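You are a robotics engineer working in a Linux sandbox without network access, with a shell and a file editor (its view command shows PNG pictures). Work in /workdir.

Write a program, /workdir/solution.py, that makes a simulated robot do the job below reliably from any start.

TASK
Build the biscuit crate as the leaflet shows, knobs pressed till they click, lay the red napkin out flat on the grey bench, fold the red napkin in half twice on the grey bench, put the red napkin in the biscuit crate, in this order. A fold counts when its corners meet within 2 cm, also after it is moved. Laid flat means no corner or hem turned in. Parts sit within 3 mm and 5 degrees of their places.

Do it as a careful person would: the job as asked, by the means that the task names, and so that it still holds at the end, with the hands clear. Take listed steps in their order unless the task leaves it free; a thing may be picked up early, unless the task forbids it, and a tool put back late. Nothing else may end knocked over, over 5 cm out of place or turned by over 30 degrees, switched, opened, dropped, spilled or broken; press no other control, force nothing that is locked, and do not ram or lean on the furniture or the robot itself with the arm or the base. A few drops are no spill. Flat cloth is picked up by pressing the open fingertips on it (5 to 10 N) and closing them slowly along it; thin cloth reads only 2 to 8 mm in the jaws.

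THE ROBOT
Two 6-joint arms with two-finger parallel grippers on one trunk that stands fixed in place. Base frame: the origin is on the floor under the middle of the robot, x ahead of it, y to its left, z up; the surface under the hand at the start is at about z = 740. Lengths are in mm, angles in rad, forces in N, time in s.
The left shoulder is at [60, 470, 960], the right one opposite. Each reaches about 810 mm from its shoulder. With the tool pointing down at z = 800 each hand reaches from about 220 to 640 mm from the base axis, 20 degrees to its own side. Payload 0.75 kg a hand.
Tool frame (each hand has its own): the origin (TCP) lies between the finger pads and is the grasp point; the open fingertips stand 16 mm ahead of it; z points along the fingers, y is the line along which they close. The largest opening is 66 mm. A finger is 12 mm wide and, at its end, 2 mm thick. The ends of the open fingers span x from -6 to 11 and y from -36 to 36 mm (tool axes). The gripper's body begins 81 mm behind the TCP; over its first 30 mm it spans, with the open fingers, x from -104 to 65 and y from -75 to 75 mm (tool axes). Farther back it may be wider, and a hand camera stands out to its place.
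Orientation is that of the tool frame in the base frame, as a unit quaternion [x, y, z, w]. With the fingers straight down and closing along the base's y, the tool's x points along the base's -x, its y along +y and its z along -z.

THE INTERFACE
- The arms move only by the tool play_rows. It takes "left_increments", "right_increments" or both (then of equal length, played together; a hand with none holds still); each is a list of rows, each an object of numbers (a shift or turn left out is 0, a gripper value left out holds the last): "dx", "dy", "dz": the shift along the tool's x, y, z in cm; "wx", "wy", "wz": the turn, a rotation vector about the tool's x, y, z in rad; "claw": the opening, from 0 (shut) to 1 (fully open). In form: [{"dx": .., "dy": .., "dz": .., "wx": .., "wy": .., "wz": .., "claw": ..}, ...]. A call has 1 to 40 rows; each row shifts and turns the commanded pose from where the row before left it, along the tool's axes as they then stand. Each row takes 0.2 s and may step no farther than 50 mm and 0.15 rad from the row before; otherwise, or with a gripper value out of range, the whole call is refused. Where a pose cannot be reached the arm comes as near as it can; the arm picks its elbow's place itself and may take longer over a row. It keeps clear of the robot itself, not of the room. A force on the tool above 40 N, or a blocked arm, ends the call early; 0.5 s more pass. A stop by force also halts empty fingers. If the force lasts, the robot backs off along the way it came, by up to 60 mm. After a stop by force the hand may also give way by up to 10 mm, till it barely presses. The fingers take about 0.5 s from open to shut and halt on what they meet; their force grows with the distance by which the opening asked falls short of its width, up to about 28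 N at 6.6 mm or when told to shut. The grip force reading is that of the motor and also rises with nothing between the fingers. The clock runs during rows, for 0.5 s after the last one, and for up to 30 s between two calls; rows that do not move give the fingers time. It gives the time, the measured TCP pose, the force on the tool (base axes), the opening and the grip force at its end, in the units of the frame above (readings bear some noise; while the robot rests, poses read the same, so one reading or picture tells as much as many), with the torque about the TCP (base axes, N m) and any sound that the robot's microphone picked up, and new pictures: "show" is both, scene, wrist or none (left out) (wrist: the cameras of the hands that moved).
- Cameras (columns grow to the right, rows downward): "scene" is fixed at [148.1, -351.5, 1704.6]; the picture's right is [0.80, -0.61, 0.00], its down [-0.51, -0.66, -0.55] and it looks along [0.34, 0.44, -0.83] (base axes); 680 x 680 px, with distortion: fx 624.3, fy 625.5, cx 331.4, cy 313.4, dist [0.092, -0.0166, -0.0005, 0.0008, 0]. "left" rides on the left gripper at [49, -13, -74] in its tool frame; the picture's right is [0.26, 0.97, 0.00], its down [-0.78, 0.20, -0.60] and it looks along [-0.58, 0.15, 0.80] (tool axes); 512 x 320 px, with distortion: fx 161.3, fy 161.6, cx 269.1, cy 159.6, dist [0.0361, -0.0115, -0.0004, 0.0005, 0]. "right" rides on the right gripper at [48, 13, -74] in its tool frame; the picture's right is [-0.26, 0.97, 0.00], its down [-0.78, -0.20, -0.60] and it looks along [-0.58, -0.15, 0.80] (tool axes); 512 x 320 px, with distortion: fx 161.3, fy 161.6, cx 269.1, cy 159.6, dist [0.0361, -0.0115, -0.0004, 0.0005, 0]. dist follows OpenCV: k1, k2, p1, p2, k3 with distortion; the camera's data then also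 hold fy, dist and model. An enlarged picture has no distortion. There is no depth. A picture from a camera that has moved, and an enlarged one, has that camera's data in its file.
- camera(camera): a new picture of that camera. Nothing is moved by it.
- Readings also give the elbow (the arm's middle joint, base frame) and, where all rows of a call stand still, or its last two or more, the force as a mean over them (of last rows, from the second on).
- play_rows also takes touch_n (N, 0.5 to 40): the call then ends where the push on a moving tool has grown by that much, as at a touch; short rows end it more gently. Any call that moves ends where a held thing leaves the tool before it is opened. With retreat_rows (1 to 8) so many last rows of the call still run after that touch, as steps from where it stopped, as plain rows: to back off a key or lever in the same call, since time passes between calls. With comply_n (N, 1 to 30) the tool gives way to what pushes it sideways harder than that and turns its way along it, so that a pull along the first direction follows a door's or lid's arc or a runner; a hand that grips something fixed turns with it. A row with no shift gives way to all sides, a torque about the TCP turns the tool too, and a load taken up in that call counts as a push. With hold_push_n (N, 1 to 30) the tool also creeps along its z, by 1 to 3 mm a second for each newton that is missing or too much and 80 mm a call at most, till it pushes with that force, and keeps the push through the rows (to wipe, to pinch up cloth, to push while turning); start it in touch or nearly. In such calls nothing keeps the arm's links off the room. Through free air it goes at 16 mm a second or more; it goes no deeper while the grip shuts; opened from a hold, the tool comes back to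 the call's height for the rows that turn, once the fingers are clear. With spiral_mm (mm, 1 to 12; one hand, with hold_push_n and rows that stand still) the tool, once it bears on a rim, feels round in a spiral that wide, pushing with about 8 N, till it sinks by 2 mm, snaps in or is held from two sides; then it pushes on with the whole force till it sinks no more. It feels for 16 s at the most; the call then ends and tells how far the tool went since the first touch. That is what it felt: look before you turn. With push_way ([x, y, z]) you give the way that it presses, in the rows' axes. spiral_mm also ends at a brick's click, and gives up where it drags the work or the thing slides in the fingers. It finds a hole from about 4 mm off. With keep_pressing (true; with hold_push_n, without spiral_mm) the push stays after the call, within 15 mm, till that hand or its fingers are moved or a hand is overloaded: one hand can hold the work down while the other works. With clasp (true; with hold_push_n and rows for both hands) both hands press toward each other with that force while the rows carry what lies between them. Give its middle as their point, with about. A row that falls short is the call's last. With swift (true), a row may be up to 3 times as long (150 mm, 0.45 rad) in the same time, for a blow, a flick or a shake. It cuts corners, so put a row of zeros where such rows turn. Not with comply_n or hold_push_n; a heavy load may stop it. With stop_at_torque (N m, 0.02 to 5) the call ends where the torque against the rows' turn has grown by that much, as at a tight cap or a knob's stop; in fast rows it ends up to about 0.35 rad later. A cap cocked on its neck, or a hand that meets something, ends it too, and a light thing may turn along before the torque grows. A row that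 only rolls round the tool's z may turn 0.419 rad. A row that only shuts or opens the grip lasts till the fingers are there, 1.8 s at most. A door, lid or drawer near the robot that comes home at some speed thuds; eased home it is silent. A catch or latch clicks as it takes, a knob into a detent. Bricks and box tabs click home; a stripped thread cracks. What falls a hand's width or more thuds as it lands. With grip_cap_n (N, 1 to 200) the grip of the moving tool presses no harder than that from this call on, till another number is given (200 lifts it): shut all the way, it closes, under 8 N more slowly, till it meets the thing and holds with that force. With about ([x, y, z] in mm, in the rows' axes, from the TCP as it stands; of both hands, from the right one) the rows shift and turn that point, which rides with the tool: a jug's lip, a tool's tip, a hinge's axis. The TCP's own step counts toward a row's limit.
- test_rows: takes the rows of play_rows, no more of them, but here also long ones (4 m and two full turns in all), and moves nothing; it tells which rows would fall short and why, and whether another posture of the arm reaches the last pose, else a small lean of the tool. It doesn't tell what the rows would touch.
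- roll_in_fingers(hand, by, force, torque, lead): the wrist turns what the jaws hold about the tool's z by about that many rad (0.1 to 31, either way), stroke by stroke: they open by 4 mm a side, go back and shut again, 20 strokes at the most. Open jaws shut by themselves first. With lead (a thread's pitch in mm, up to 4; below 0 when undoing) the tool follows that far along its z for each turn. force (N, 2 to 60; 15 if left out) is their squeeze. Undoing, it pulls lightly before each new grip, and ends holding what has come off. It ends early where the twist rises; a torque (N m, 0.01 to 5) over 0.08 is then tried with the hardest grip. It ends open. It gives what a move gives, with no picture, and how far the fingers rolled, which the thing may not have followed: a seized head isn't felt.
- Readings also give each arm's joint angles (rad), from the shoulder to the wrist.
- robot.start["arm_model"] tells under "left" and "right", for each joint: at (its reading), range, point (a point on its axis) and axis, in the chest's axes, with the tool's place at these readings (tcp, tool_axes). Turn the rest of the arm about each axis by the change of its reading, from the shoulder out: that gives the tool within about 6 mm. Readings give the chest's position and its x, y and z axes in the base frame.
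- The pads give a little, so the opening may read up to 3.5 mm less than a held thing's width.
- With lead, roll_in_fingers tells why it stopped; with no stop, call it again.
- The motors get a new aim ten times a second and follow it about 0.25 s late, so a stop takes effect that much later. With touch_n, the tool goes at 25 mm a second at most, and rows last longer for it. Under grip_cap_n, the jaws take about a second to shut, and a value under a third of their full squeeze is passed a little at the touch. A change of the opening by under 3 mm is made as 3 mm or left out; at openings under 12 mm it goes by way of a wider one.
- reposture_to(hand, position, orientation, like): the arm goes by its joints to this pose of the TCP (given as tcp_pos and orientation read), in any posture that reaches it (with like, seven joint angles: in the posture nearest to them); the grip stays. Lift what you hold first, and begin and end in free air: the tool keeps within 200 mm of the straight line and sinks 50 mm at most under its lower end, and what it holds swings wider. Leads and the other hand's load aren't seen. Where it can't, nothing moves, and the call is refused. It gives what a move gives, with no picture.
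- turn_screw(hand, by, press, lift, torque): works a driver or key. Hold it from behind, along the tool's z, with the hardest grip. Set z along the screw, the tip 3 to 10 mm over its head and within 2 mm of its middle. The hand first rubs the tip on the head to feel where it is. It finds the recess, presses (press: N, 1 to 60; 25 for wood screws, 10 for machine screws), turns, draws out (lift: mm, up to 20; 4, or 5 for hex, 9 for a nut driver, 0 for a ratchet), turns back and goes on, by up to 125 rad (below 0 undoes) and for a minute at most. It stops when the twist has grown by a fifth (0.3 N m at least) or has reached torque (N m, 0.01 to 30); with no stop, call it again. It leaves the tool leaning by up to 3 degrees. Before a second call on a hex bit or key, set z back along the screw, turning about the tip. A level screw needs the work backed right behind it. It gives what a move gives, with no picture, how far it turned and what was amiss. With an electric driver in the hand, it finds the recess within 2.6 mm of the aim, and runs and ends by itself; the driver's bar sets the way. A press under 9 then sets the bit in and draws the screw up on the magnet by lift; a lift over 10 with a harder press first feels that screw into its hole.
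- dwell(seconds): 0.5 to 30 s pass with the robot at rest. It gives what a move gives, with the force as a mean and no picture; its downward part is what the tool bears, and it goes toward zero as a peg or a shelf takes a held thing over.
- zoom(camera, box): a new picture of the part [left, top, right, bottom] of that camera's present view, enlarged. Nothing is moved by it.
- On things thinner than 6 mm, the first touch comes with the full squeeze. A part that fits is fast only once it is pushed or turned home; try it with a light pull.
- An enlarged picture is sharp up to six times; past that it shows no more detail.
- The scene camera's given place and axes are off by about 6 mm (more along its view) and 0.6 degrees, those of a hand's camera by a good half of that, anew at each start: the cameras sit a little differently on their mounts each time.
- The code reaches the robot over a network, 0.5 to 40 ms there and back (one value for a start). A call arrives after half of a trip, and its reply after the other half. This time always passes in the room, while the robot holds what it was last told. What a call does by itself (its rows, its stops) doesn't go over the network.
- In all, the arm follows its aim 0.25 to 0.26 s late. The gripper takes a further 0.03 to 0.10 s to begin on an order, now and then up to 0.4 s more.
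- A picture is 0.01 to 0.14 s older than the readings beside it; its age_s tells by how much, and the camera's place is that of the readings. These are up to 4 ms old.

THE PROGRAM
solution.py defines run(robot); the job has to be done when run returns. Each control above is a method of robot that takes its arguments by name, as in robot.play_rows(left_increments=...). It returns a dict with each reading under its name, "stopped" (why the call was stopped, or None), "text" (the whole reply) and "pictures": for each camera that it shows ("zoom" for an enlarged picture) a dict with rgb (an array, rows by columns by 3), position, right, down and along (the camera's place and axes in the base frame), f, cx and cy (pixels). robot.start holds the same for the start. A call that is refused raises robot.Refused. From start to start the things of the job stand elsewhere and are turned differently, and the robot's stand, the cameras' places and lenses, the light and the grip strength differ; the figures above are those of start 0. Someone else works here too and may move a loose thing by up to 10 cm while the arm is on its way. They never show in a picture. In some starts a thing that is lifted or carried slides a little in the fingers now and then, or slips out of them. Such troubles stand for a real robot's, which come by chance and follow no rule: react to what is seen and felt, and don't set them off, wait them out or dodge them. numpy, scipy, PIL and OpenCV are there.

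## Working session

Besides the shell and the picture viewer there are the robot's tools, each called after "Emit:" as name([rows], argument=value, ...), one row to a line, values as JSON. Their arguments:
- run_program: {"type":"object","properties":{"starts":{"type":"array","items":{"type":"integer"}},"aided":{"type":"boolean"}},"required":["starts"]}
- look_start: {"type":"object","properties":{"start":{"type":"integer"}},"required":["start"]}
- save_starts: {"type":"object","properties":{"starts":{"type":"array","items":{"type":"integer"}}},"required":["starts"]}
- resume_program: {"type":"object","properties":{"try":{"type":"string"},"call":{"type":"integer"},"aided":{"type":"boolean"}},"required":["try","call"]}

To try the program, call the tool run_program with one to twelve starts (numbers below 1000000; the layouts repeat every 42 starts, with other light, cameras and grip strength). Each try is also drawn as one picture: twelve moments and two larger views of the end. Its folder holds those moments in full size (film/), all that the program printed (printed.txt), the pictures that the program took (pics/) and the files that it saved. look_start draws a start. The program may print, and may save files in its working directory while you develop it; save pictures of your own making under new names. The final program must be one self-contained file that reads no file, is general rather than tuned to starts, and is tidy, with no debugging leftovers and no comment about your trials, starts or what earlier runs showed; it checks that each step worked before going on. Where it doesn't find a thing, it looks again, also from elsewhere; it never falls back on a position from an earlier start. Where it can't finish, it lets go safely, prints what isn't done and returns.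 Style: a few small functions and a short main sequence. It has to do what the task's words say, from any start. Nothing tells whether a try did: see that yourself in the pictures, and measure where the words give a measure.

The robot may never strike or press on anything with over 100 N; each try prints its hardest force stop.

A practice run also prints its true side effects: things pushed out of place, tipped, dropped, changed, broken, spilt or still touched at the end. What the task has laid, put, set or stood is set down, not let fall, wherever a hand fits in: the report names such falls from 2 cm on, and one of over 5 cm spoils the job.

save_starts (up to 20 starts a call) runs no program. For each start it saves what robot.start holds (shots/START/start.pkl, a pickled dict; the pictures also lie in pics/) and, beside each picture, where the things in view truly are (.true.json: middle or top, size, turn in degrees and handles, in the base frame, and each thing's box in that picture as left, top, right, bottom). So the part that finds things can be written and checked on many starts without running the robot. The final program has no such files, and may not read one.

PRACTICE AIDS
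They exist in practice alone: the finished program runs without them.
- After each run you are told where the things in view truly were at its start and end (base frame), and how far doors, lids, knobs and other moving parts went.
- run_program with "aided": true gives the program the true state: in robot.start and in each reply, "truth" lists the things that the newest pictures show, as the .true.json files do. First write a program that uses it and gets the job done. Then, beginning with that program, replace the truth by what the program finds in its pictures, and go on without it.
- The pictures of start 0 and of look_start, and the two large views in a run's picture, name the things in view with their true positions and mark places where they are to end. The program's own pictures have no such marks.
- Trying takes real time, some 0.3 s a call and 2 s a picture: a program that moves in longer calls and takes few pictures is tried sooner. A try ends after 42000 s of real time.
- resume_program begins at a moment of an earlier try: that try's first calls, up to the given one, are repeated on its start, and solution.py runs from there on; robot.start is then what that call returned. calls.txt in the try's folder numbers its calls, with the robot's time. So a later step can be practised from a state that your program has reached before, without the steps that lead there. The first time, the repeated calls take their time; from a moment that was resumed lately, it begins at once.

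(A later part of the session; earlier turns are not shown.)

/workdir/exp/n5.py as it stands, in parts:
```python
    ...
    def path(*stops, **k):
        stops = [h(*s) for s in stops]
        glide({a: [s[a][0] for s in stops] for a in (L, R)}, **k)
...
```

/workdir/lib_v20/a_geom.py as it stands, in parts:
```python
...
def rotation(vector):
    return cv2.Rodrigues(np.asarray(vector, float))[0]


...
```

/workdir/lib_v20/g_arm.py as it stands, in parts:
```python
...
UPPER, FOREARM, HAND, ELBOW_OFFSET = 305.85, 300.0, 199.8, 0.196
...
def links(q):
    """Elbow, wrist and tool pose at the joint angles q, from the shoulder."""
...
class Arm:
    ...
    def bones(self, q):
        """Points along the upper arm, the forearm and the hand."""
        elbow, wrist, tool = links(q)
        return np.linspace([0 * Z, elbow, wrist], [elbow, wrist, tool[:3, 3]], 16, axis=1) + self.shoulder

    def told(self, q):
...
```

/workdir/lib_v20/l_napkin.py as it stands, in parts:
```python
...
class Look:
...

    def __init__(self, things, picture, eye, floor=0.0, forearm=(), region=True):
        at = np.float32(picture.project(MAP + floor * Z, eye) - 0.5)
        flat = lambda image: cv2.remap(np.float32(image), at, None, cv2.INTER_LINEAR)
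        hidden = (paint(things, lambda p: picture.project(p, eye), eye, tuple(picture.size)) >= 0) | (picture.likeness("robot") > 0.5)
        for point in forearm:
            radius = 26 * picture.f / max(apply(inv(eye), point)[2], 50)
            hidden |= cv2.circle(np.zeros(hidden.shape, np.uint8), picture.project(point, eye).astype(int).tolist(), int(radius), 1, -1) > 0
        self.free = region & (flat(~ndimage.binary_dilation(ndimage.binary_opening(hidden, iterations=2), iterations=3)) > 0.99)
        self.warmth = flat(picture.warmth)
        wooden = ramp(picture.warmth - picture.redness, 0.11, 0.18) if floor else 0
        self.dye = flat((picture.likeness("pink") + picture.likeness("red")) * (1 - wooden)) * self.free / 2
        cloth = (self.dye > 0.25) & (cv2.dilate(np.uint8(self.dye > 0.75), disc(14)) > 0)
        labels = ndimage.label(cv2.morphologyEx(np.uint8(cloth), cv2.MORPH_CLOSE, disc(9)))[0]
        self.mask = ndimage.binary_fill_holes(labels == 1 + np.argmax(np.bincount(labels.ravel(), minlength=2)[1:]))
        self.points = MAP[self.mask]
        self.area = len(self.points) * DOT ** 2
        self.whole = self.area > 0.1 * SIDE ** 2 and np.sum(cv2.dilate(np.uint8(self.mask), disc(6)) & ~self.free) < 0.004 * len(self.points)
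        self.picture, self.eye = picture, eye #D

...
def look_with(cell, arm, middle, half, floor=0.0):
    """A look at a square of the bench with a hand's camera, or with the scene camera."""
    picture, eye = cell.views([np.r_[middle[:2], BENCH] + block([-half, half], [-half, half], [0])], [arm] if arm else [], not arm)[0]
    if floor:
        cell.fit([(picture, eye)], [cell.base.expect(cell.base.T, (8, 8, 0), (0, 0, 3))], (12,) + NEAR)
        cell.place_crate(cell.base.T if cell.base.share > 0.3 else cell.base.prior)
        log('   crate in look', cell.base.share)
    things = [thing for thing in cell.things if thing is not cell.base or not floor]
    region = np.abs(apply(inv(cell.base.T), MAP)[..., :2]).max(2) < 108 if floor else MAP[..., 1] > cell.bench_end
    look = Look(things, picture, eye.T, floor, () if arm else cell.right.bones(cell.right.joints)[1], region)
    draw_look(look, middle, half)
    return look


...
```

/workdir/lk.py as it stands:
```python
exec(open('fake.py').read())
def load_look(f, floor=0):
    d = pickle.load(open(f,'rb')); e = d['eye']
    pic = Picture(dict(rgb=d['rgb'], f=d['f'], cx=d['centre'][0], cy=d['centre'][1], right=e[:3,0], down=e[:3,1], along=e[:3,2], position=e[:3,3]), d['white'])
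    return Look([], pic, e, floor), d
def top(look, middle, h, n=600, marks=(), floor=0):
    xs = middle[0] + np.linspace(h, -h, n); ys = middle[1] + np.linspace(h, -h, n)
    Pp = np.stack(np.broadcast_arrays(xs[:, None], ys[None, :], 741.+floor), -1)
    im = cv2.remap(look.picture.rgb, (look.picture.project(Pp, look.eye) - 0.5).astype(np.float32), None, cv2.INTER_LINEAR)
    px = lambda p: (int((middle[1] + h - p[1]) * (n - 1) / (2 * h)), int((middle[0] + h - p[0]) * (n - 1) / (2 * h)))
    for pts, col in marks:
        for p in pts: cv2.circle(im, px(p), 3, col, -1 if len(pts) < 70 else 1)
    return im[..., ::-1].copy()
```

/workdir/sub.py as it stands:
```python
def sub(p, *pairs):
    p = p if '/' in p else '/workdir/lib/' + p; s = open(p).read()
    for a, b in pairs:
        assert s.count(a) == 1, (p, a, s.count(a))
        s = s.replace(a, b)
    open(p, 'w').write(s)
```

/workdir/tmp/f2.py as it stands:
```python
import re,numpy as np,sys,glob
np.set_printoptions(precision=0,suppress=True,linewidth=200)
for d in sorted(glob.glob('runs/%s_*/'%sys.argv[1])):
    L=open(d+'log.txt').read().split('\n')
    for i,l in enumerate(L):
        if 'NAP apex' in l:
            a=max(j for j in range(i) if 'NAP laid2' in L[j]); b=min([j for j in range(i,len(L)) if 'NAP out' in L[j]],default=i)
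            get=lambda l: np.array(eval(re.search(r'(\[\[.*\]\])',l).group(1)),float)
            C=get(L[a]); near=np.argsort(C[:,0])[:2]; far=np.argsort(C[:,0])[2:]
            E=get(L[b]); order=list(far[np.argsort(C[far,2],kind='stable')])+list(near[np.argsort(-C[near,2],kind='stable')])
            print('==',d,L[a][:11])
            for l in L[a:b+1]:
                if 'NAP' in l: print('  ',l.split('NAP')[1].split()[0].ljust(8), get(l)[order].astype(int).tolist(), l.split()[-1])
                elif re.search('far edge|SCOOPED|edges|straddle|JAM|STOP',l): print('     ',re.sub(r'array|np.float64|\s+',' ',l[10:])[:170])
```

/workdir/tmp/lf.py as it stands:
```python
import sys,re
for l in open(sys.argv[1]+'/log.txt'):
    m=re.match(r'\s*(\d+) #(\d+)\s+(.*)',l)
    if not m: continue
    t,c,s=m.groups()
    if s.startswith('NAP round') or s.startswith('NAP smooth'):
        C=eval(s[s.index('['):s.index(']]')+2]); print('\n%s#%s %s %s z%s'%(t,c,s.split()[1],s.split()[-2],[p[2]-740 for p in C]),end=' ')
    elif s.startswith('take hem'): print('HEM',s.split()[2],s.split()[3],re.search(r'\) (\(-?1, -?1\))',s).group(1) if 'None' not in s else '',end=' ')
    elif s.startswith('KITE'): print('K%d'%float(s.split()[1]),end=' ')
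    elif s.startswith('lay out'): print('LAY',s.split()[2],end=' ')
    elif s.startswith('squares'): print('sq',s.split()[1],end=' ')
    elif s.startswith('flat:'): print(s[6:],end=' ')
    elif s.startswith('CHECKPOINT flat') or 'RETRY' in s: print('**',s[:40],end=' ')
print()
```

View /workdir/tmp/m.jpg

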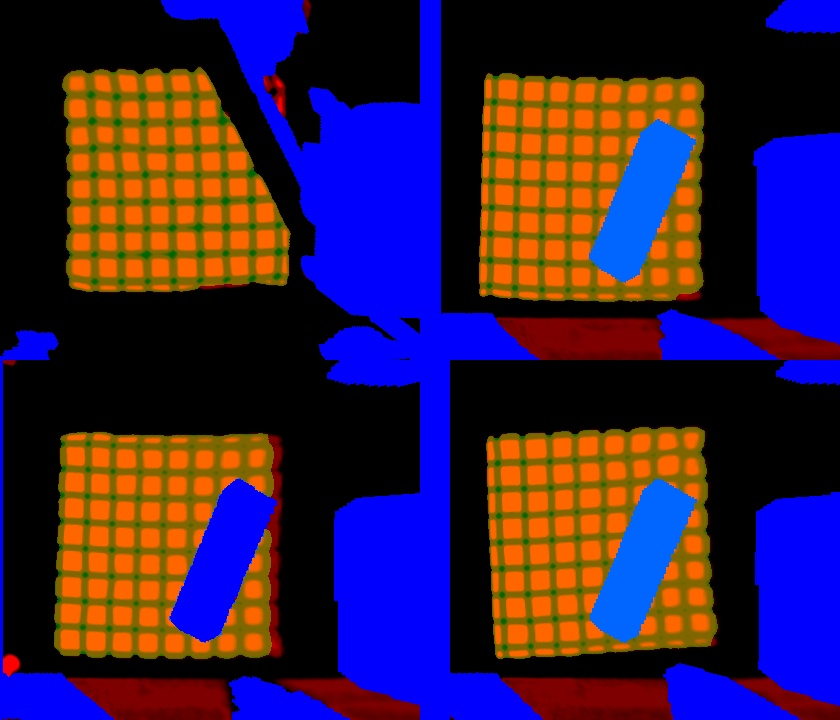

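```bash
cd /workdir && cat > tmp/e.py <<'E'
import sys; sys.path.insert(0,'/workdir')
from sub import sub
sub('lib/g_arm.py',
('''        """Points along the upper arm, the forearm and the hand."""
        elbow, wrist, tool = links(q)
        return np.linspace([0 * Z, elbow, wrist], [elbow, wrist, tool[:3, 3]], 16, axis=1) + self.shoulder
''','''        """Points along the upper arm, its crook, the forearm and the hand."""
        elbow, wrist, tool = links(q)
        ends = [0 * Z, UPPER * rotation(q[0] * Z) @ rotation(q[1] * Y) @ Z, elbow, wrist, tool[:3, 3]]
        return np.linspace(ends[:-1], ends[1:], 16, axis=1) + self.shoulder
'''))
sub('lib/l_napkin.py',
("floor=0.0, forearm=(), region","floor=0.0, bones=(), region"),
("for point in forearm:","for point in np.reshape(bones, (-1, 3)):"),
("cell.right.bones(cell.right.joints)[1], region","cell.right.bones(cell.right.joints)[:3], region"))
E
python3 tmp/e.py; grep -n "bones" lib/*.py; awk '($1>=925 && $1<=1095) || ($1>=1813 && $1<=1965)' runs/165_start46/log.txt | grep -E "straddle|SCOOPED|clamp|edges|plan|RETRY|NAP" | sed -E 's/ +/ /g; s/array//g' | cut -c1-200
```

```text
lib/g_arm.py:104:    def bones(self, q):
lib/h_cell.py:76:        body = arm.bones(arm.posture(T)).reshape(-1, 3) - eye
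lib/l_napkin.py:42:    def __init__(self, things, picture, eye, floor=0.0, bones=(), region=True):
lib/l_napkin.py:46:        for point in np.reshape(bones, (-1, 3)):
lib/l_napkin.py:165:    look = Look(things, picture, eye.T, floor, () if arm else cell.right.bones(cell.right.joints)[:3], region)
 925 #730 NAP round [[322, -111, 741], [560, -156, 742], [601, 165, 744], [403, 208, 741]] 0.77 775.00
 925 #730 plan left 0.20 [395.6 181.9 742. -0. 0. 72. ] -1
 925 #730 plan right 0.29 [ 329.9 -82.3 742.4 0.1 -0. -102. ] 1
 934 #735 edges (([388. , 184.4, 741. ]), -18.000000000252015) (([322. , -80.6, 741. ]), -12.00000000034806) [385.7 185.2 741. ] [321.5 -80.5 741. ]
 934 #735 plan left 0.20 [393.3 182.7 742. -0. 0. 72. ] -1
 934 #735 plan right 0.29 [ 329.4 -82.2 742.4 0.1 -0. -102. ] 1
 948 #742 straddle [-1.1 1.2 -0.2 2.1] [-0.2 1.2 -0.3 1.8]
 953 #745 clamp [(2.4, 2.5), (5.3, 19.7)]
 956 #747 SCOOPED 30.00 [2.4, 5.3] [2.4, 2.4] [1.4, 0.0]
 964 #753 NAP round [[311, -102, 741], [543, -157, 742], [589, 166, 741], [394, 210, 741]] 0.78 771.00
 964 #753 plan left 0.20 [389.6 186.4 742. -0. 0. 72. ] -1
 964 #753 plan right 0.04 [320.9 -77.8 742. -0. 0. 78. ] -1
 971 #758 edges (([382. , 188.9, 741. ]), -18.000000000252015) (([313. , -76.1, 741. ]), -12.00000000034806) [380.6 189.4 741. ] [313.5 -76.2 741. ]
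 971 #758 plan left 0.20 [388.2 186.9 742. -0. 0. 72. ] -1
 971 #758 plan right 0.04 [321.3 -77.9 742. -0. 0. 78. ] -1
 986 #765 straddle [-1.3 1.3 0.1 2.2] [-1. 1.3 -0. 2.1]
 990 #768 clamp [(1.9, 1.4), (2.2, 2.1)]
 992 #769 SCOOPED 30.00 [1.9, 2.2] [1.9, 2.2] [0.2, 2.7]
 998 #775 NAP round [[294, -84, 754], [511, -152, 742], [580, 163, 741], [382, 202, 741]] 0.73 771.00
 998 #775 plan left 0.21 [376.7 180.4 742. -0. 0. 76. ] -1
 998 #775 plan right 0.03 [307.7 -60.8 742. -0. 0. 74. ] -1
1007 #780 edges (([369. , 182.4, 741. ]), -14.000000000256026) (([300. , -58.6, 741. ]), -16.00000000034399) [367.5 182.7 741. ] [299.5 -58.5 741. ]
1007 #780 plan left 0.21 [375.3 180.8 742. -0. 0. 76. ] -1
1007 #780 plan right 0.03 [307.2 -60.7 742. -0. 0. 74. ] -1
1021 #787 straddle [-1.2 1.2 0.2 2.5] [-1.3 1.6 0.2 2.7]
1025 #790 clamp [(2.2, 0.2), (2.2, 1.5)]
1027 #791 SCOOPED 30.00 [2.2, 2.2] [2.2, 2.2] [0.1, 1.2]
1034 #797 NAP round [[273, -87, 749], [493, -150, 742], [566, 161, 741], [370, 208, 741]] 0.74 771.00
1034 #797 plan left 0.20 [367.1 186.4 742. -0. 0. 72. ] -1
1034 #797 plan right 0.04 [286.4 -56.8 742. -0. 0. 78. ] -1
1043 #802 edges (([359.5, 188.9, 741. ]), -18.000000000252015) (([278.5, -55.1, 741. ]), -12.00000000034806) [357.2 189.7 741. ] [276.1 -54.6 741. ]
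1043 #802 plan left 0.20 [364.8 187.2 742. -0. 0. 72. ] -1
1043 #802 plan right 0.03 [283.9 -56.3 742. -0. 0. 78. ] -1
1057 #809 straddle [-1.2 1.1 0.1 2.1] [-1.2 1.1 0.1 2. ]
1062 #812 clamp [(7.9, 18.7), (4.1, 10.3)]
1071 #816 SCOOPED 30.00 [7.7, 3.8] [2.2, 2.2] [0.0, 0.6]
1078 #822 NAP round [[253, -81, 747], [463, -150, 742], [556, 157, 741], [358, 210, 741]] 0.73 771.00
1078 #822 plan left 0.21 [353.6 187.9 742. -0. 0. 72. ] -1
1078 #822 plan right 3.06 [ 287.8 -2.1 743.6 0.3 -0.1 -108.6] 1
1087 #827 edges (([346. , 190.4, 741. ]), -18.000000000252015) (([280.2, 0.5, 741. ]), -18.614285168397803) [344.6 190.9 741. ] [280.7 0.3 741. ]
1087 #827 plan left 0.21 [352.2 188.4 742. -0. 0. 72. ] -1
1087 #827 plan right 3.05 [ 288.2 -2.2 743.6 0.3 -0.1 -108.6] 1
1091 #830 RETRY stow_napkin the right arm cannot reach [284. -10. 753.]
1813 #1189 NAP smooth [[281, -185, 741], [287, 143, 742], [621, 137, 741], [565, -143, 741]] 0.97 750.00
1813 #1189 plan left 0.05 [292. 115.8 742. -0. -0. -88. ] 1
1813 #1189 plan right 0.26 [ 286. -154.9 742. -0. 0. -98. ] 1
1822 #1194 edges (([284. , 115.5, 741. ]), 1.999999999728017) (([ 278. , -153.8, 741. ]), -8.000000000352074) [282.5 115.5 741. ] [ 278.5 -153.9 741. ]
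1822 #1194 plan left 0.05 [290.5 115.7 742. -0. -0. -88. ] 1
1822 #1194 plan right 0.26 [ 286.5 -155. 742. -0. 0. -98. ] 1
1836 #1201 straddle [-1. 1.4 0.1 2.4] [-0.9 1.5 0.2 2.5]
1840 #1203 clamp [(2.4, 2.0), (2.9, 7.1)]
1843 #1205 SCOOPED 30.00 [2.4, 2.9] [1.9, 1.9] [0.1, 2.9]
1851 #1211 NAP round [[259, -183, 746], [276, 140, 741], [604, 138, 741], [542, -141, 741]] 0.97 751.00
1883 #1231 NAP smooth [[259, -184, 744], [276, 141, 741], [609, 139, 741], [545, -147, 741]] 0.98 750.00
1883 #1231 plan left 0.26 [279.5 115.2 742. -0. 0. 88. ] -1
1883 #1231 plan right 0.21 [ 284.3 -175.6 742. -0. -0. 172. ] -1
1893 #1236 edges (([271.5, 115.5, 741. ]), -2.00000000026802) (([ 283.2, -183.5, 741. ]), 81.99999999964793) [270. 115.6 741. ] [ 283. -185. 741.]
1893 #1236 plan left inf None 0
1893 #1236 plan right 0.21 [ 284.1 -177.1 742. -0. -0. 172. ] -1
1899 #1241 NAP round [[259, -184, 744], [276, 141, 741], [609, 139, 741], [545, -147, 741]] 0.98 750.00
1929 #1259 NAP smooth [[260, -184, 744], [278, 143, 741], [611, 139, 741], [547, -148, 741]] 0.98 750.00
1929 #1259 plan left 0.05 [281. 116.7 742. -0. 0. -92. ] 1
1929 #1259 plan right 0.10 [ 285.8 -177.1 742. -0. -0. -8. ] 1
1937 #1264 edges (([273., 117., 741.]), -2.00000000026802) (([ 284.7, -185. , 741. ]), 81.99999999964793) [271.5 117.1 741. ] [ 284.6 -185.5 741. ]
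1937 #1264 plan left 0.05 [279.5 116.8 742. -0. 0. -92. ] 1
1937 #1264 plan right 0.10 [ 285.8 -177.6 742. -0. -0. -8. ] 1
1951 #1271 straddle [-1.1 1.4 0.3 2.4] [-0.5 0.9 -0.4 1.6]
1956 #1274 clamp [(1.9, 0.2), (1.9, 1.6)]
1957 #1275 SCOOPED 30.00 [1.9, 1.9] [1.9, 1.9] [0.0, 1.2]
1963 #1281 NAP round [[257, -195, 748], [255, 112, 741], [587, 133, 741], [528, -151, 741]] 0.91 758.00
```

```bash
cd /workdir && for s in 48 50 53 57 60 64 66 72 79; do echo -n "=== $s"; python3 tmp/lf.py runs/165_start$s | cut -c1-170; done
```

```text
=== 48
727#632 round 0.25 z[1, 1, 59, 0] K308 K296 K327 
967#741 round 0.32 z[1, 1, 2, 13] 
999#760 round 0.32 z[1, 1, 6, 13] K405 LAY 300 LAY 269.00 
1145#829 round 0.63 z[1, 28, 24, 2] HEM inf False (-1, 1) 
1145#831 round 0.63 z[1, 28, 24, 2] HEM inf False (-1, 1) 
1145#833 round 0.63 z[1, 28, 24, 2] HEM inf False (-1, 1) 
1145#835 round 0.63 z[1, 28, 24, 2] HEM inf False (-1, 1) 
1145#837 round 0.63 z[1, 28, 24, 2] HEM inf False (-1, 1) 
1145#839 round 0.63 z[1, 28, 24, 2] 
1214#867 round 0.19 z[7, 28, 1, 19] 
1276#897 round 0.17 z[16, 11, 1, 27] K211 K400 LAY 300 LAY 269.00 
1497#997 round 0.87 z[5, 4, 1, 1] HEM 1.11 True (-1, -1) LAY 269.00 
1552#1025 round 0.98 z[1, 1, 3, 13] sq 64 ripple 11.41 missing 1.50 short -2.37 
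1584#1045 smooth 0.99 z[1, 1, 1, 3] sq 64 ripple 10.29 missing 1.50 short -0.22 ** CHECKPOINT flat 
1630#1075 round 0.87 z[1, 1, 1, 3] HEM 1.81 True (-1, -1) LAY 269.00 
1685#1103 round 0.98 z[14, 9, 1, 1] sq 64 ripple 11.82 missing 3.00 short 4.75 
1718#1123 smooth 0.99 z[4, 6, 1, 1] sq 64 ripple 10.97 missing 2.10 short 0.72 ** CHECKPOINT flat ** RETRY stow_napkin the napkin is not neat 
1864#1219 round 0.26 z[1, 19, 1, 1] K108 
1932#1252 round 0.17 z[6, 5, 1, 2] K298 K362 LAY 300 LAY 269.00 
2134#1346 round 0.81 z[2, 2, 2, 1] HEM 2.05 True (-1, -1) 
2174#1371 round 0.80 z[3, 2, 3, 1] HEM 2.23 True (-1, 1) 
2231#1398 round 0.81 z[6, 2, 2, 1] HEM 1.65 True (-1, 1) LAY 269.00 
2296#1427 round 0.99 z[1, 1, 4, 11] sq 64 ripple 11.54 missing 3.00 short -1.80 
2329#1447 smooth 1.00 z[1, 1, 4, 12] sq 64 ripple 10.06 missing 1.50 short -5.21 ** CHECKPOINT flat 
=== 50
690#612 round 0.28 z[1, 3, 1, 1] K351 LAY 300 K362 LAY 300 K331 K304 K356 LAY 278.72 LAY 269.00 
1123#816 round 0.35 z[-106, 7, 21, 4] K360 LAY 288.46 LAY 269.00 
1321#913 round 0.82 z[23, 19, 1, 9] HEM 1.90 True (1, 1) 
1363#940 round 0.82 z[32, 16, 13, 9] HEM 2.22 True (1, 1) LAY 269.00 
1425#975 round 1.00 z[1, 1, 4, 4] sq 64 ripple 10.54 missing 1.50 short -3.04 
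1462#999 smooth 1.00 z[1, 1, 3, 5] sq 64 ripple 10.66 missing 3.00 short -3.62 ** CHECKPOINT flat 
=== 53
656#594 round 0.22 z[1, 1, 26, 9] K300 K202 K393 LAY 300 LAY 269.00 
919#719 round 0.82 z[1, 1, 11, 24] HEM 6.75 False (-1, 1) LAY 171.94 
975#747 round 0.72 z[1, 2, 1, 1] HEM 1.30 True (-1, 1) LAY 269.00 
1031#775 round 0.43 z[1, 2, 4, 1] K387 LAY 270.84 LAY 269.00 
1207#864 round 0.60 z[2, 1, 1, 1] HEM 4.87 False (-1, -1) LAY 227.25 
1261#892 round 0.91 z[1, 1, 6, 19] HEM 1.57 True (1, 1) LAY 269.00 
1316#920 round 0.97 z[3, 11, 16, 1] sq 63 
1348#940 smooth 0.97 z[1, 10, 2, 1] sq 64 ripple 14.42 missing 3.00 short 2.96 ** CHECKPOINT flat ** RETRY stow_napkin the napkin is not neat 
1486#1032 round 0.26 z[11, 17, 6, 3] K266 K404 LAY 300 LAY 269.00 
1748#1164 round 0.84 z[36, 1, 7, 7] HEM 0.76 True (-1, -1) 
1791#1192 round 0.84 z[34, 1, 10, 6] HEM 0.69 True (1, 1) LAY 269.00 
1843#1218 round 0.99 z[1, 11, 2, 1] sq 64 ripple 10.75 missing 3.00 short 1.12 
1875#1238 smooth 0.99 z[1, 9, 1, 1] sq 64 ripple 10.52 missing 3.00 short 0.28 ** CHECKPOINT flat ** RETRY stow_napkin the napkin is not neat 
2026#1334 round 0.26 z[12, 16, 4, 4] K103 
2085#1361 round 0.19 z[1, 1, 1, 1] K281 K221 K337 LAY 275.94 LAY 269.00 ** RETRY stow_napkin the napkin is not laid 
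=== 57
763#655 round 0.35 z[1, 4, 1, 4] K389 LAY 300 LAY 269.00 
922#731 round 0.84 z[3, 19, 1, 1] HEM 1.06 True (-1, -1) 
960#755 round 0.83 z[3, 18, 1, 7] HEM 1.04 True (-1, 1) LAY 269.00 
1016#784 round 0.99 z[1, 14, 2, 2] sq 64 ripple 12.11 missing 3.00 short -3.47 
1048#804 smooth 0.99 z[1, 7, 2, 2] sq 64 ripple 12.36 missing 1.50 short -3.63 ** CHECKPOINT flat 
1082#830 round 0.86 z[1, 7, 1, 3] HEM 1.20 True (-1, -1) LAY 269.00 
1134#857 round 0.96 z[1, 1, 1, 3] sq 64 ripple 12.81 missing 3.00 short 4.75 
1167#877 smooth 0.99 z[2, 1, 1, 3] sq 64 ripple 12.00 missing 1.50 short 0.80 ** CHECKPOINT flat ** RETRY stow_napkin once more 
1588#1152 round 0.20 z[7, 0, 1, 1] K374 LAY 300 LAY 269.00 
1735#1222 round 0.97 z[1, 7, 2, 9] sq 64 ripple 13.54 missing 3.00 short 4.55 
1767#1242 smooth 0.98 z[1, 8, 1, 6] sq 64 ripple 12.53 missing 3.00 short 2.15 ** CHECKPOINT flat 
=== 60
680#592 round 0.32 z[1, 0, 1, 1] K331 K334 K334 K342 LAY 300 LAY 269.00 
1011#744 round 0.98 z[1, 1, 1, 13] HEM 1.37 True (-1, -1) LAY 269.00 
1068#772 round 0.98 z[6, 1, 18, 1] sq 64 ripple 12.11 missing 1.50 short -0.42 
1101#792 smooth 0.98 z[5, 1, 1, 1] sq 64 ripple 11.10 missing 1.50 short -2.70 ** CHECKPOINT flat ** RETRY stow_napkin once more 
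1604#1109 round 0.28 z[8, 1, 17, 23] K137 
1673#1139 round 0.21 z[18, 29, 2, 11] K333 K380 LAY 300 K390 LAY 300 LAY 269.00 
1978#1278 round 0.81 z[1, 12, 36, 4] HEM 1.88 True (-1, 1) 
2022#1303 round 0.84 z[1, 6, 37, 12] HEM 1.21 True (1, 1) LAY 269.00 
2085#1336 round 0.99 z[6, 2, 8, 1] sq 64 ripple 12.10 missing 1.50 short -1.62 
2118#1356 smooth 1.00 z[6, 1, 8, 1] sq 64 ripple 10.96 missing 1.50 short -3.54 ** CHECKPOINT flat ** RETRY stow_napkin the napkin is not neat 
2283#1464 round 0.26 z[1, 1, 1, 26] K268 K366 LAY 269.00 ** RETRY stow_napkin the napkin is not laid 
=== 64
724#617 round 0.24 z[15, 3, 1, 1] K337 LAY 269.00 
844#672 round 0.71 z[8, 2, 37, 16] HEM 4.29 True (-1, -1) 
898#705 round 0.71 z[2, 9, 34, 16] HEM 4.34 True (-1, 1) LAY 269.00 
967#743 round 0.86 z[1, 1, 1, 18] HEM 1.93 True (-1, 1) 
1025#772 round 0.87 z[1, 1, 1, 22] HEM 3.75 True (-1, -1) LAY 269.00 
1088#805 round 0.91 z[1, 1, 5, 16] HEM 2.21 True (1, 1) 
1136#834 round 0.86 z[7, 4, 1, 15] K378 LAY 300 LAY 269.00 
1303#914 round 0.92 z[1, 22, 1, 1] HEM 0.88 True (-1, -1) LAY 269.00 
1369#947 round 0.98 z[1, 1, 1, 11] sq 64 ripple 11.48 missing 3.00 short -3.29 
1410#973 smooth 0.98 z[1, 1, 1, 17] sq 64 ripple 11.31 missing 1.50 short -3.33 ** CHECKPOINT flat ** RETRY stow_napkin once more ** RETRY stow_napkin the right arm canno
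1899#1282 round 0.31 z[22, 1, 5, 1] K298 K350 K369 LAY 300 LAY 269.00 
2188#1416 round 0.86 z[1, 1, 21, 40] HEM 1.77 True (-1, 1) LAY 269.00 
2255#1451 round 0.99 z[9, 2, 1, 12] sq 64 ripple 12.55 missing 3.00 short -1.38 
2298#1477 smooth 1.00 z[2, 1, 1, 10] sq 64 ripple 11.71 missing 1.50 short -3.42 ** CHECKPOINT flat ** RETRY stow_napkin the napkin is not neat 
=== 66
734#642 round 0.32 z[7, 3, 1, 1] K388 K394 LAY 300 LAY 269.00 
949#742 round 0.72 z[9, 2, 2, 1] HEM 1.82 True (-1, 1) LAY 269.00 
1012#774 round 1.00 z[1, 16, 1, 1] sq 64 ripple 9.23 missing 2.10 short -4.57 
1050#796 smooth 1.00 z[1, 12, 1, 1] sq 64 ripple 9.17 missing 1.50 short -4.52 ** CHECKPOINT flat ** RETRY stow_napkin once more 
1535#1099 round 0.31 z[1, 1, 1, 3] K331 K332 
1710#1182 round 0.17 z[1, 8, 1, 0] K302 K387 LAY 300 LAY 269.00 
1966#1300 round 0.80 z[1, 16, 1, 35] HEM 2.18 True (1, 1) LAY 269.00 
2039#1333 round 0.99 z[1, 5, 2, 2] sq 64 ripple 11.67 missing 2.10 short -3.54 
2076#1355 smooth 0.99 z[1, 4, 2, 2] sq 64 ripple 11.75 missing 1.50 short -3.63 ** CHECKPOINT flat ** RETRY stow_napkin the napkin is not neat 
2230#1455 round 0.27 z[1, 29, 1, 2] K121 
2304#1489 round 0.20 z[1, 10, 1, 1] K260 K373 LAY 300 LAY 269.00 ** RETRY stow_napkin the napkin is not laid 
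=== 72
729#630 round 0.23 z[1, 2, 7, 35] K278 K388 LAY 300 K387 LAY 300 LAY 269.00 
1018#766 round 0.87 z[7, 41, 2, 1] HEM 1.11 True (-1, 1) 
1065#792 round 0.86 z[7, 14, 1, 1] HEM 1.75 True (1, 1) 
1107#817 round 0.89 z[8, 16, 13, 1] HEM 1.75 True (1, 1) LAY 269.00 
1167#847 round 0.97 z[1, 1, 1, 15] HEM 0.95 True (-1, -1) LAY 269.00 
1228#879 round 0.98 z[6, 22, 6, 1] sq 64 ripple 11.59 missing 3.00 short -0.58 
1265#901 smooth 1.00 z[4, 19, 5, 1] sq 64 ripple 10.07 missing 3.00 short -3.88 ** CHECKPOINT flat ** RETRY stow_napkin once more 
1720#1185 round 0.24 z[4, 1, 1, 1] K259 K377 LAY 300 LAY 269.00 
1926#1281 round 0.87 z[24, 20, 1, 22] HEM 3.47 True (-1, -1) LAY 269.00 
1988#1312 round 0.93 z[5, 18, 9, 1] HEM 2.30 True (1, 1) 
2030#1336 round 0.98 z[1, 19, 12, 1] sq 64 ripple 9.35 missing 3.00 short -2.58 
2069#1358 smooth 0.99 z[2, 17, 7, 1] sq 64 ripple 10.79 missing 2.10 short -4.24 ** CHECKPOINT flat 
=== 79
1014#838 round 0.23 z[1, 1, 1, 1] K236 K374 LAY 269.00 
1194#923 round 0.89 z[7, 5, 4, 1] HEM 1.30 True (-1, -1) LAY 269.00 
1262#957 round 0.90 z[4, 4, 1, 4] HEM 2.45 True (-1, -1) LAY 269.00 
1317#985 round 1.00 z[4, 1, 1, 18] sq 64 ripple 10.02 missing 3.30 short -5.48 
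1349#1005 smooth 1.00 z[2, 1, 1, 11] sq 64 ripple 10.23 missing 3.00 short -5.67 ** CHECKPOINT flat ** RETRY stow_napkin the napkin is not neat 
1516#1116 round 0.26 z[6, 6, 2, 1] K148 
1584#1147 round 0.24 z[1, 2, 1, 12] K380 LAY 300 LAY 269.00 
1733#1220 round 0.81 z[17, 1, 1, 10] HEM 0.60 True (1, 1) 
1778#1247 round 0.82 z[5, 1, 2, 10] HEM 0.73 True (-1, -1) LAY 269.00 
1834#1275 round 0.99 z[1, 18, 1, 1] sq 64 ripple 10.69 missing 3.00 short -3.37 
1868#1295 smooth 0.99 z[1, 13, 1, 1] sq 64 ripple 11.06 missing 1.50 short -4.49 ** CHECKPOINT flat ** RETRY stow_napkin the napkin is not neat 
2036#1406 round 0.26 z[9, 16, 1, 2] K231 K352 LAY 300 LAY 269.00 
2251#1503 round 0.84 z[30, 2, 1, 1] HEM 2.12 True (-1, -1) LAY 269.00 ** RETRY stow_napkin the napkin is not laid 
```

```bash
cd /workdir && python3 tmp/f2.py 165 2>&1 | grep -vE "edges|far edge|apex|left the tool|straddle" | sed -E 's/ +/ /g; s/STOP play_rows stopped in row//; s/the force on the tool passed its limit at//; s/\(the readings.*//' | cut -c1-120; cat tmp/f2p.py
```

```text
== runs/165_start48/ 1802 #1170 
 laid2 [[623, -94, 741], [630, -90, 741], [288, -81, 741], [296, -83, 741]] 748.00
 SCOOPED 48 [4.3, 3.1] [2.3, 3.1] [32.2, 4.5]
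 scooped [[609, -93, 741], [617, -89, 741], [322, -60, 788], [321, -65, 781]] 795.00
 down [[615, -94, 741], [621, -90, 741], [559, -69, 774], [560, -72, 767]] 787.00
 out [[621, -97, 741], [627, -93, 741], [646, -87, 741], [614, -86, 759]] 760.00
== runs/165_start48/ 2416 #1496 
 laid2 [[625, -85, 741], [619, -83, 742], [289, -80, 748], [290, -81, 741]] 748.00
 SCOOPED 48 [2.7, 3.5] [2.7, 3.5] [28.0, 8.1]
 scooped [[614, -81, 741], [608, -79, 742], [322, -78, 775], [324, -73, 762]] 780.00
 down [[615, -82, 741], [609, -80, 742], [561, -81, 753], [567, -73, 745]] 775.00
 out [[619, -83, 741], [614, -82, 742], [632, -79, 741], [612, -83, 753]] 763.00
== runs/165_start50/ 1580 #1072 
 laid2 [[628, -84, 744], [620, -94, 750], [297, -84, 747], [287, -83, 741]] 753.00
 JAM left 7.20
 SCOOPED 48 [3.9, 3.9] [4.2, 4.2] [7.5, 7.6]
 scooped [[614, -85, 744], [608, -95, 749], [305, -75, 776], [314, -81, 760]] 782.00
 down [[615, -85, 744], [609, -95, 749], [549, -77, 758], [562, -84, 744]] 777.00
 out [[615, -85, 743], [609, -96, 747], [615, -89, 744], [613, -88, 751]] 755.00
== runs/165_start53/ 1429 #987 
 laid2 [[616, -90, 744], [626, -92, 746], [286, -85, 743], [291, -86, 741]] 748.00
 SCOOPED 48 [3.0, 2.2] [2.8, 2.2] [14.1, 32.7]
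 scooped [[602, -85, 743], [613, -86, 746], [312, -76, 769], [320, -74, 771]] 788.00
 down [[603, -86, 743], [614, -87, 746], [553, -78, 748], [559, -77, 753]] 781.00
 out [[621, -81, 743], [632, -79, 746], [618, -87, 751], [599, -79, 757]] 770.00
== runs/165_start53/ 1955 #1285 
 laid2 [[622, -93, 745], [626, -94, 745], [290, -91, 748], [296, -90, 741]] 750.00
 JAM left 8.50
 JAM right 8.50
 SCOOPED 48 [4.8, 3.8] [4.8, 3.8] [6.8, 7.1]
 scooped [[607, -90, 745], [613, -90, 745], [320, -88, 768], [319, -83, 755]] 784.00
 down [[608, -90, 745], [613, -90, 745], [557, -88, 752], [560, -84, 745]] 782.00
 out [[608, -91, 744], [614, -90, 744], [615, -92, 752], [589, -96, 756]] 762.00
== runs/165_start57/ 1245 #924 
 laid2 [[617, -99, 741], [618, -98, 741], [287, -85, 752], [282, -87, 741]] 752.00
  15 (right hand):  48 N 
 SCOOPED 48 [4.0, 4.8] [4.0, 5.5] [6.7, 8.6]
 scooped [[600, -99, 741], [601, -97, 741], [285, -73, 775], [298, -82, 759]] 781.00
 down [[599, -100, 741], [599, -98, 742], [541, -88, 756], [558, -90, 749]] 778.00
 out [[598, -102, 741], [598, -100, 742], [608, -94, 742], [598, -95, 757]] 760.00
== runs/165_start57/ 1872 #1303 
 laid2 [[617, -100, 743], [616, -97, 744], [288, -91, 749], [284, -91, 747]] 749.00
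 JAM right 8.80
 SCOOPED 48 [3.5, 6.2] [3.3, 5.1] [4.4, 7.3]
 scooped [[601, -101, 743], [599, -99, 744], [302, -78, 768], [304, -79, 762]] 784.00
 down [[601, -104, 743], [599, -101, 744], [539, -86, 752], [541, -75, 747]] 778.00
 out [[601, -104, 742], [599, -101, 743], [607, -101, 744], [596, -98, 758]] 761.00
== runs/165_start60/ 1207 #853 
 laid2 [[616, -97, 752], [618, -95, 753], [294, -90, 742], [287, -91, 741]] 753.00
 JAM left 10.30
 JAM right 8.20
 SCOOPED 48 [9.3, 4.8] [4.2, 4.4] [7.6, 6.6]
 scooped [[601, -96, 752], [600, -97, 752], [319, -76, 783], [315, -83, 765]] 796.00
 down [[602, -96, 752], [600, -97, 752], [548, -85, 766], [554, -91, 747]] 782.00
 out [[605, -98, 747], [602, -99, 746], [620, -89, 755], [602, -94, 763]] 763.00
== runs/165_start60/ 2225 #1418 
 laid2 [[629, -86, 741], [618, -95, 742], [287, -86, 746], [295, -91, 743]] 758.00
  1 (left hand):  51 N 
 SCOOPED 48 [5.5, 2.5] [4.2, 2.3] [6.1, 26.1]
 scooped [[618, -86, 741], [607, -96, 741], [316, -79, 773], [303, -69, 752]] 787.00
 down [[618, -86, 741], [606, -95, 743], [567, -82, 755], [552, -65, 744]] 783.00
 out [[618, -86, 741], [609, -96, 741], [636, -89, 741], [605, -92, 766]] 766.00
== runs/165_start64/ 1500 #1024 
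 laid2 [[615, -95, 741], [627, -95, 741], [283, -70, 742], [296, -91, 741]] 757.00
  15 (left hand):  49 N 
 JAM left 10.80
 JAM right 9.10
 SCOOPED 48 [11.5, 8.8] [13.6, 8.8] [8.6, 17.9]
 scooped [[599, -95, 741], [608, -95, 741], [309, -64, 768], [301, -75, 767]] 784.00
 down [[600, -95, 741], [609, -94, 742], [559, -69, 751], [552, -79, 747]] 771.00
 out [[600, -96, 741], [609, -95, 741], [602, -81, 752], [608, -90, 755]] 755.00
== runs/165_start64/ 2390 #1529 
 laid2 [[621, -93, 741], [613, -90, 753], [289, -83, 742], [288, -87, 741]] 753.00
 SCOOPED 48 [3.8, 2.8] [4.2, 2.8] [7.0, 1.6]
 scooped [[609, -91, 741], [600, -88, 753], [320, -67, 791], [302, -70, 771]] 801.00
 down [[609, -91, 741], [600, -89, 753], [555, -68, 777], [544, -76, 752]] 789.00
 out [[607, -96, 741], [600, -93, 752], [626, -77, 745], [604, -85, 750]] 760.00
== runs/165_start66/ 1168 #863 
 laid2 [[619, -95, 741], [618, -95, 742], [283, -85, 741], [284, -87, 741]] 747.00
 SCOOPED 48 [3.2, 3.8] [3.1, 3.6] [13.9, 7.6]
 scooped [[606, -86, 741], [605, -86, 742], [325, -73, 792], [306, -64, 776]] 792.00
 down [[601, -89, 741], [601, -89, 742], [555, -84, 775], [540, -74, 754]] 776.00
 out [[602, -89, 741], [601, -89, 742], [613, -80, 743], [608, -81, 751]] 768.00
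== runs/165_start66/ 2165 #1406 
 laid2 [[623, -93, 741], [610, -94, 744], [282, -67, 743], [290, -83, 741]] 763.00
 SCOOPED 48 [2.3, 2.9] [2.3, 2.6] [1.5, 14.2]
 scooped [[609, -91, 741], [596, -91, 744], [320, -41, 804], [297, -59, 762]] 804.00
 down [[609, -93, 741], [596, -93, 744], [554, -63, 791], [534, -51, 750]] 791.00
 out [[608, -93, 741], [597, -94, 742], [627, -88, 741], [571, -101, 769]] 769.00
== runs/165_start72/ 1354 #952 
 laid2 [[625, -90, 741], [628, -86, 748], [290, -86, 741], [294, -91, 741]] 748.00
 JAM left 9.00
 JAM right 9.20
 SCOOPED 48 [9.8, 9.5] [3.5, 9.2] [5.1, 17.6]
 scooped [[615, -88, 741], [617, -84, 748], [308, -63, 756], [316, -74, 789]] 789.00
 down [[614, -89, 741], [616, -87, 747], [548, -77, 745], [551, -83, 762]] 782.00
 out [[614, -89, 741], [616, -87, 744], [604, -91, 757], [610, -91, 756]] 762.00
== runs/165_start72/ 2157 #1409 
 laid2 [[620, -92, 746], [622, -90, 746], [296, -80, 758], [287, -84, 741]] 758.00
 SCOOPED 48 [2.8, 4.8] [2.8, 5.0] [14.2, 10.4]
 scooped [[605, -84, 746], [606, -82, 747], [324, -54, 783], [296, -63, 756]] 791.00
 down [[605, -84, 747], [606, -82, 748], [561, -62, 765], [539, -72, 744]] 781.00
 out [[606, -85, 741], [606, -83, 742], [596, -69, 743], [601, -79, 764]] 764.00
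== runs/165_start79/ 1453 #1066 
 laid2 [[616, -94, 741], [622, -94, 741], [284, -81, 741], [289, -87, 741]] 748.00
 JAM right 10.90
 SCOOPED 48 [2.7, 10.9] [2.7, 13.3] [29.0, 8.1]
 scooped [[605, -88, 741], [612, -89, 741], [297, -67, 742], [317, -84, 776]] 783.00
 down [[605, -89, 741], [612, -89, 741], [459, -20, 748], [548, -83, 772]] 777.00
 out [[605, -89, 741], [612, -89, 742], [468, -26, 746], [607, -100, 746]] 773.00
== runs/165_start79/ 1973 #1357 
 laid2 [[628, -88, 741], [616, -87, 742], [286, -78, 745], [295, -92, 741]] 753.00
 SCOOPED 48 [2.7, 3.5] [2.3, 2.3] [1.4, 32.9]
 scooped [[619, -83, 741], [604, -82, 742], [321, -68, 783], [304, -77, 755]] 788.00
 down [[620, -83, 741], [606, -83, 742], [559, -70, 764], [554, -70, 765]] 780.00
 out [[618, -84, 741], [605, -85, 742], [641, -64, 749], [610, -89, 756]] 764.00
exec(open('lk.py').read())
import re,sys,glob
rows=[]
for d in sorted(glob.glob('runs/%s_*/'%sys.argv[1])):
    L=open(d+'log.txt').read().split('\n')
    for i,l in enumerate(L):
        if 'NAP apex' in l:
            n=int(re.search(r'#(\d+)',l).group(1))
            num=lambda f:int(re.search(r'[pv](\d{4})_',f).group(1))
            before=lambda pat: max((f for f in glob.glob(d+pat) if num(f)<n),key=num)
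            after=lambda pat,k=0: min((f for f in glob.glob(d+pat) if num(f)>n+k),key=num)
            ims=[cv2.resize(cv2.imread(f),(320,200)) for f in (before('p*_gr.jpg'),before('p*_upr.jpg'),after('p*_downr.jpg'),after('p*_downl.jpg'))]
            m=int(re.search(r'#(\d+)',next(x for x in L[i:] if 'NAP laid4' in x)).group(1))
            look,dd=load_look(max((f for f in glob.glob(d+'v*_look.pkl') if num(f)<m),key=num))
            ims.append(top(look,(545,0),115,200))
            r=np.hstack(ims); cv2.putText(r,d[9:]+str(n),(3,14),0,0.5,(0,255,255),1); rows.append(r)
k=int(sys.argv[2]); cv2.imwrite('tmp/m.jpg',np.vstack(rows[k:k+int(sys.argv[3])]))
```

```bash
cd /workdir && sed -i 's/^k=int(sys.argv\[2\]); .*/cv2.imwrite("tmp\/m.jpg",np.vstack([rows[int(k)] for k in sys.argv[2].split(",")]))/' tmp/f2p.py && python3 tmp/f2p.py 165 0,3,8,10,16,2
```

```text
(no output)
```

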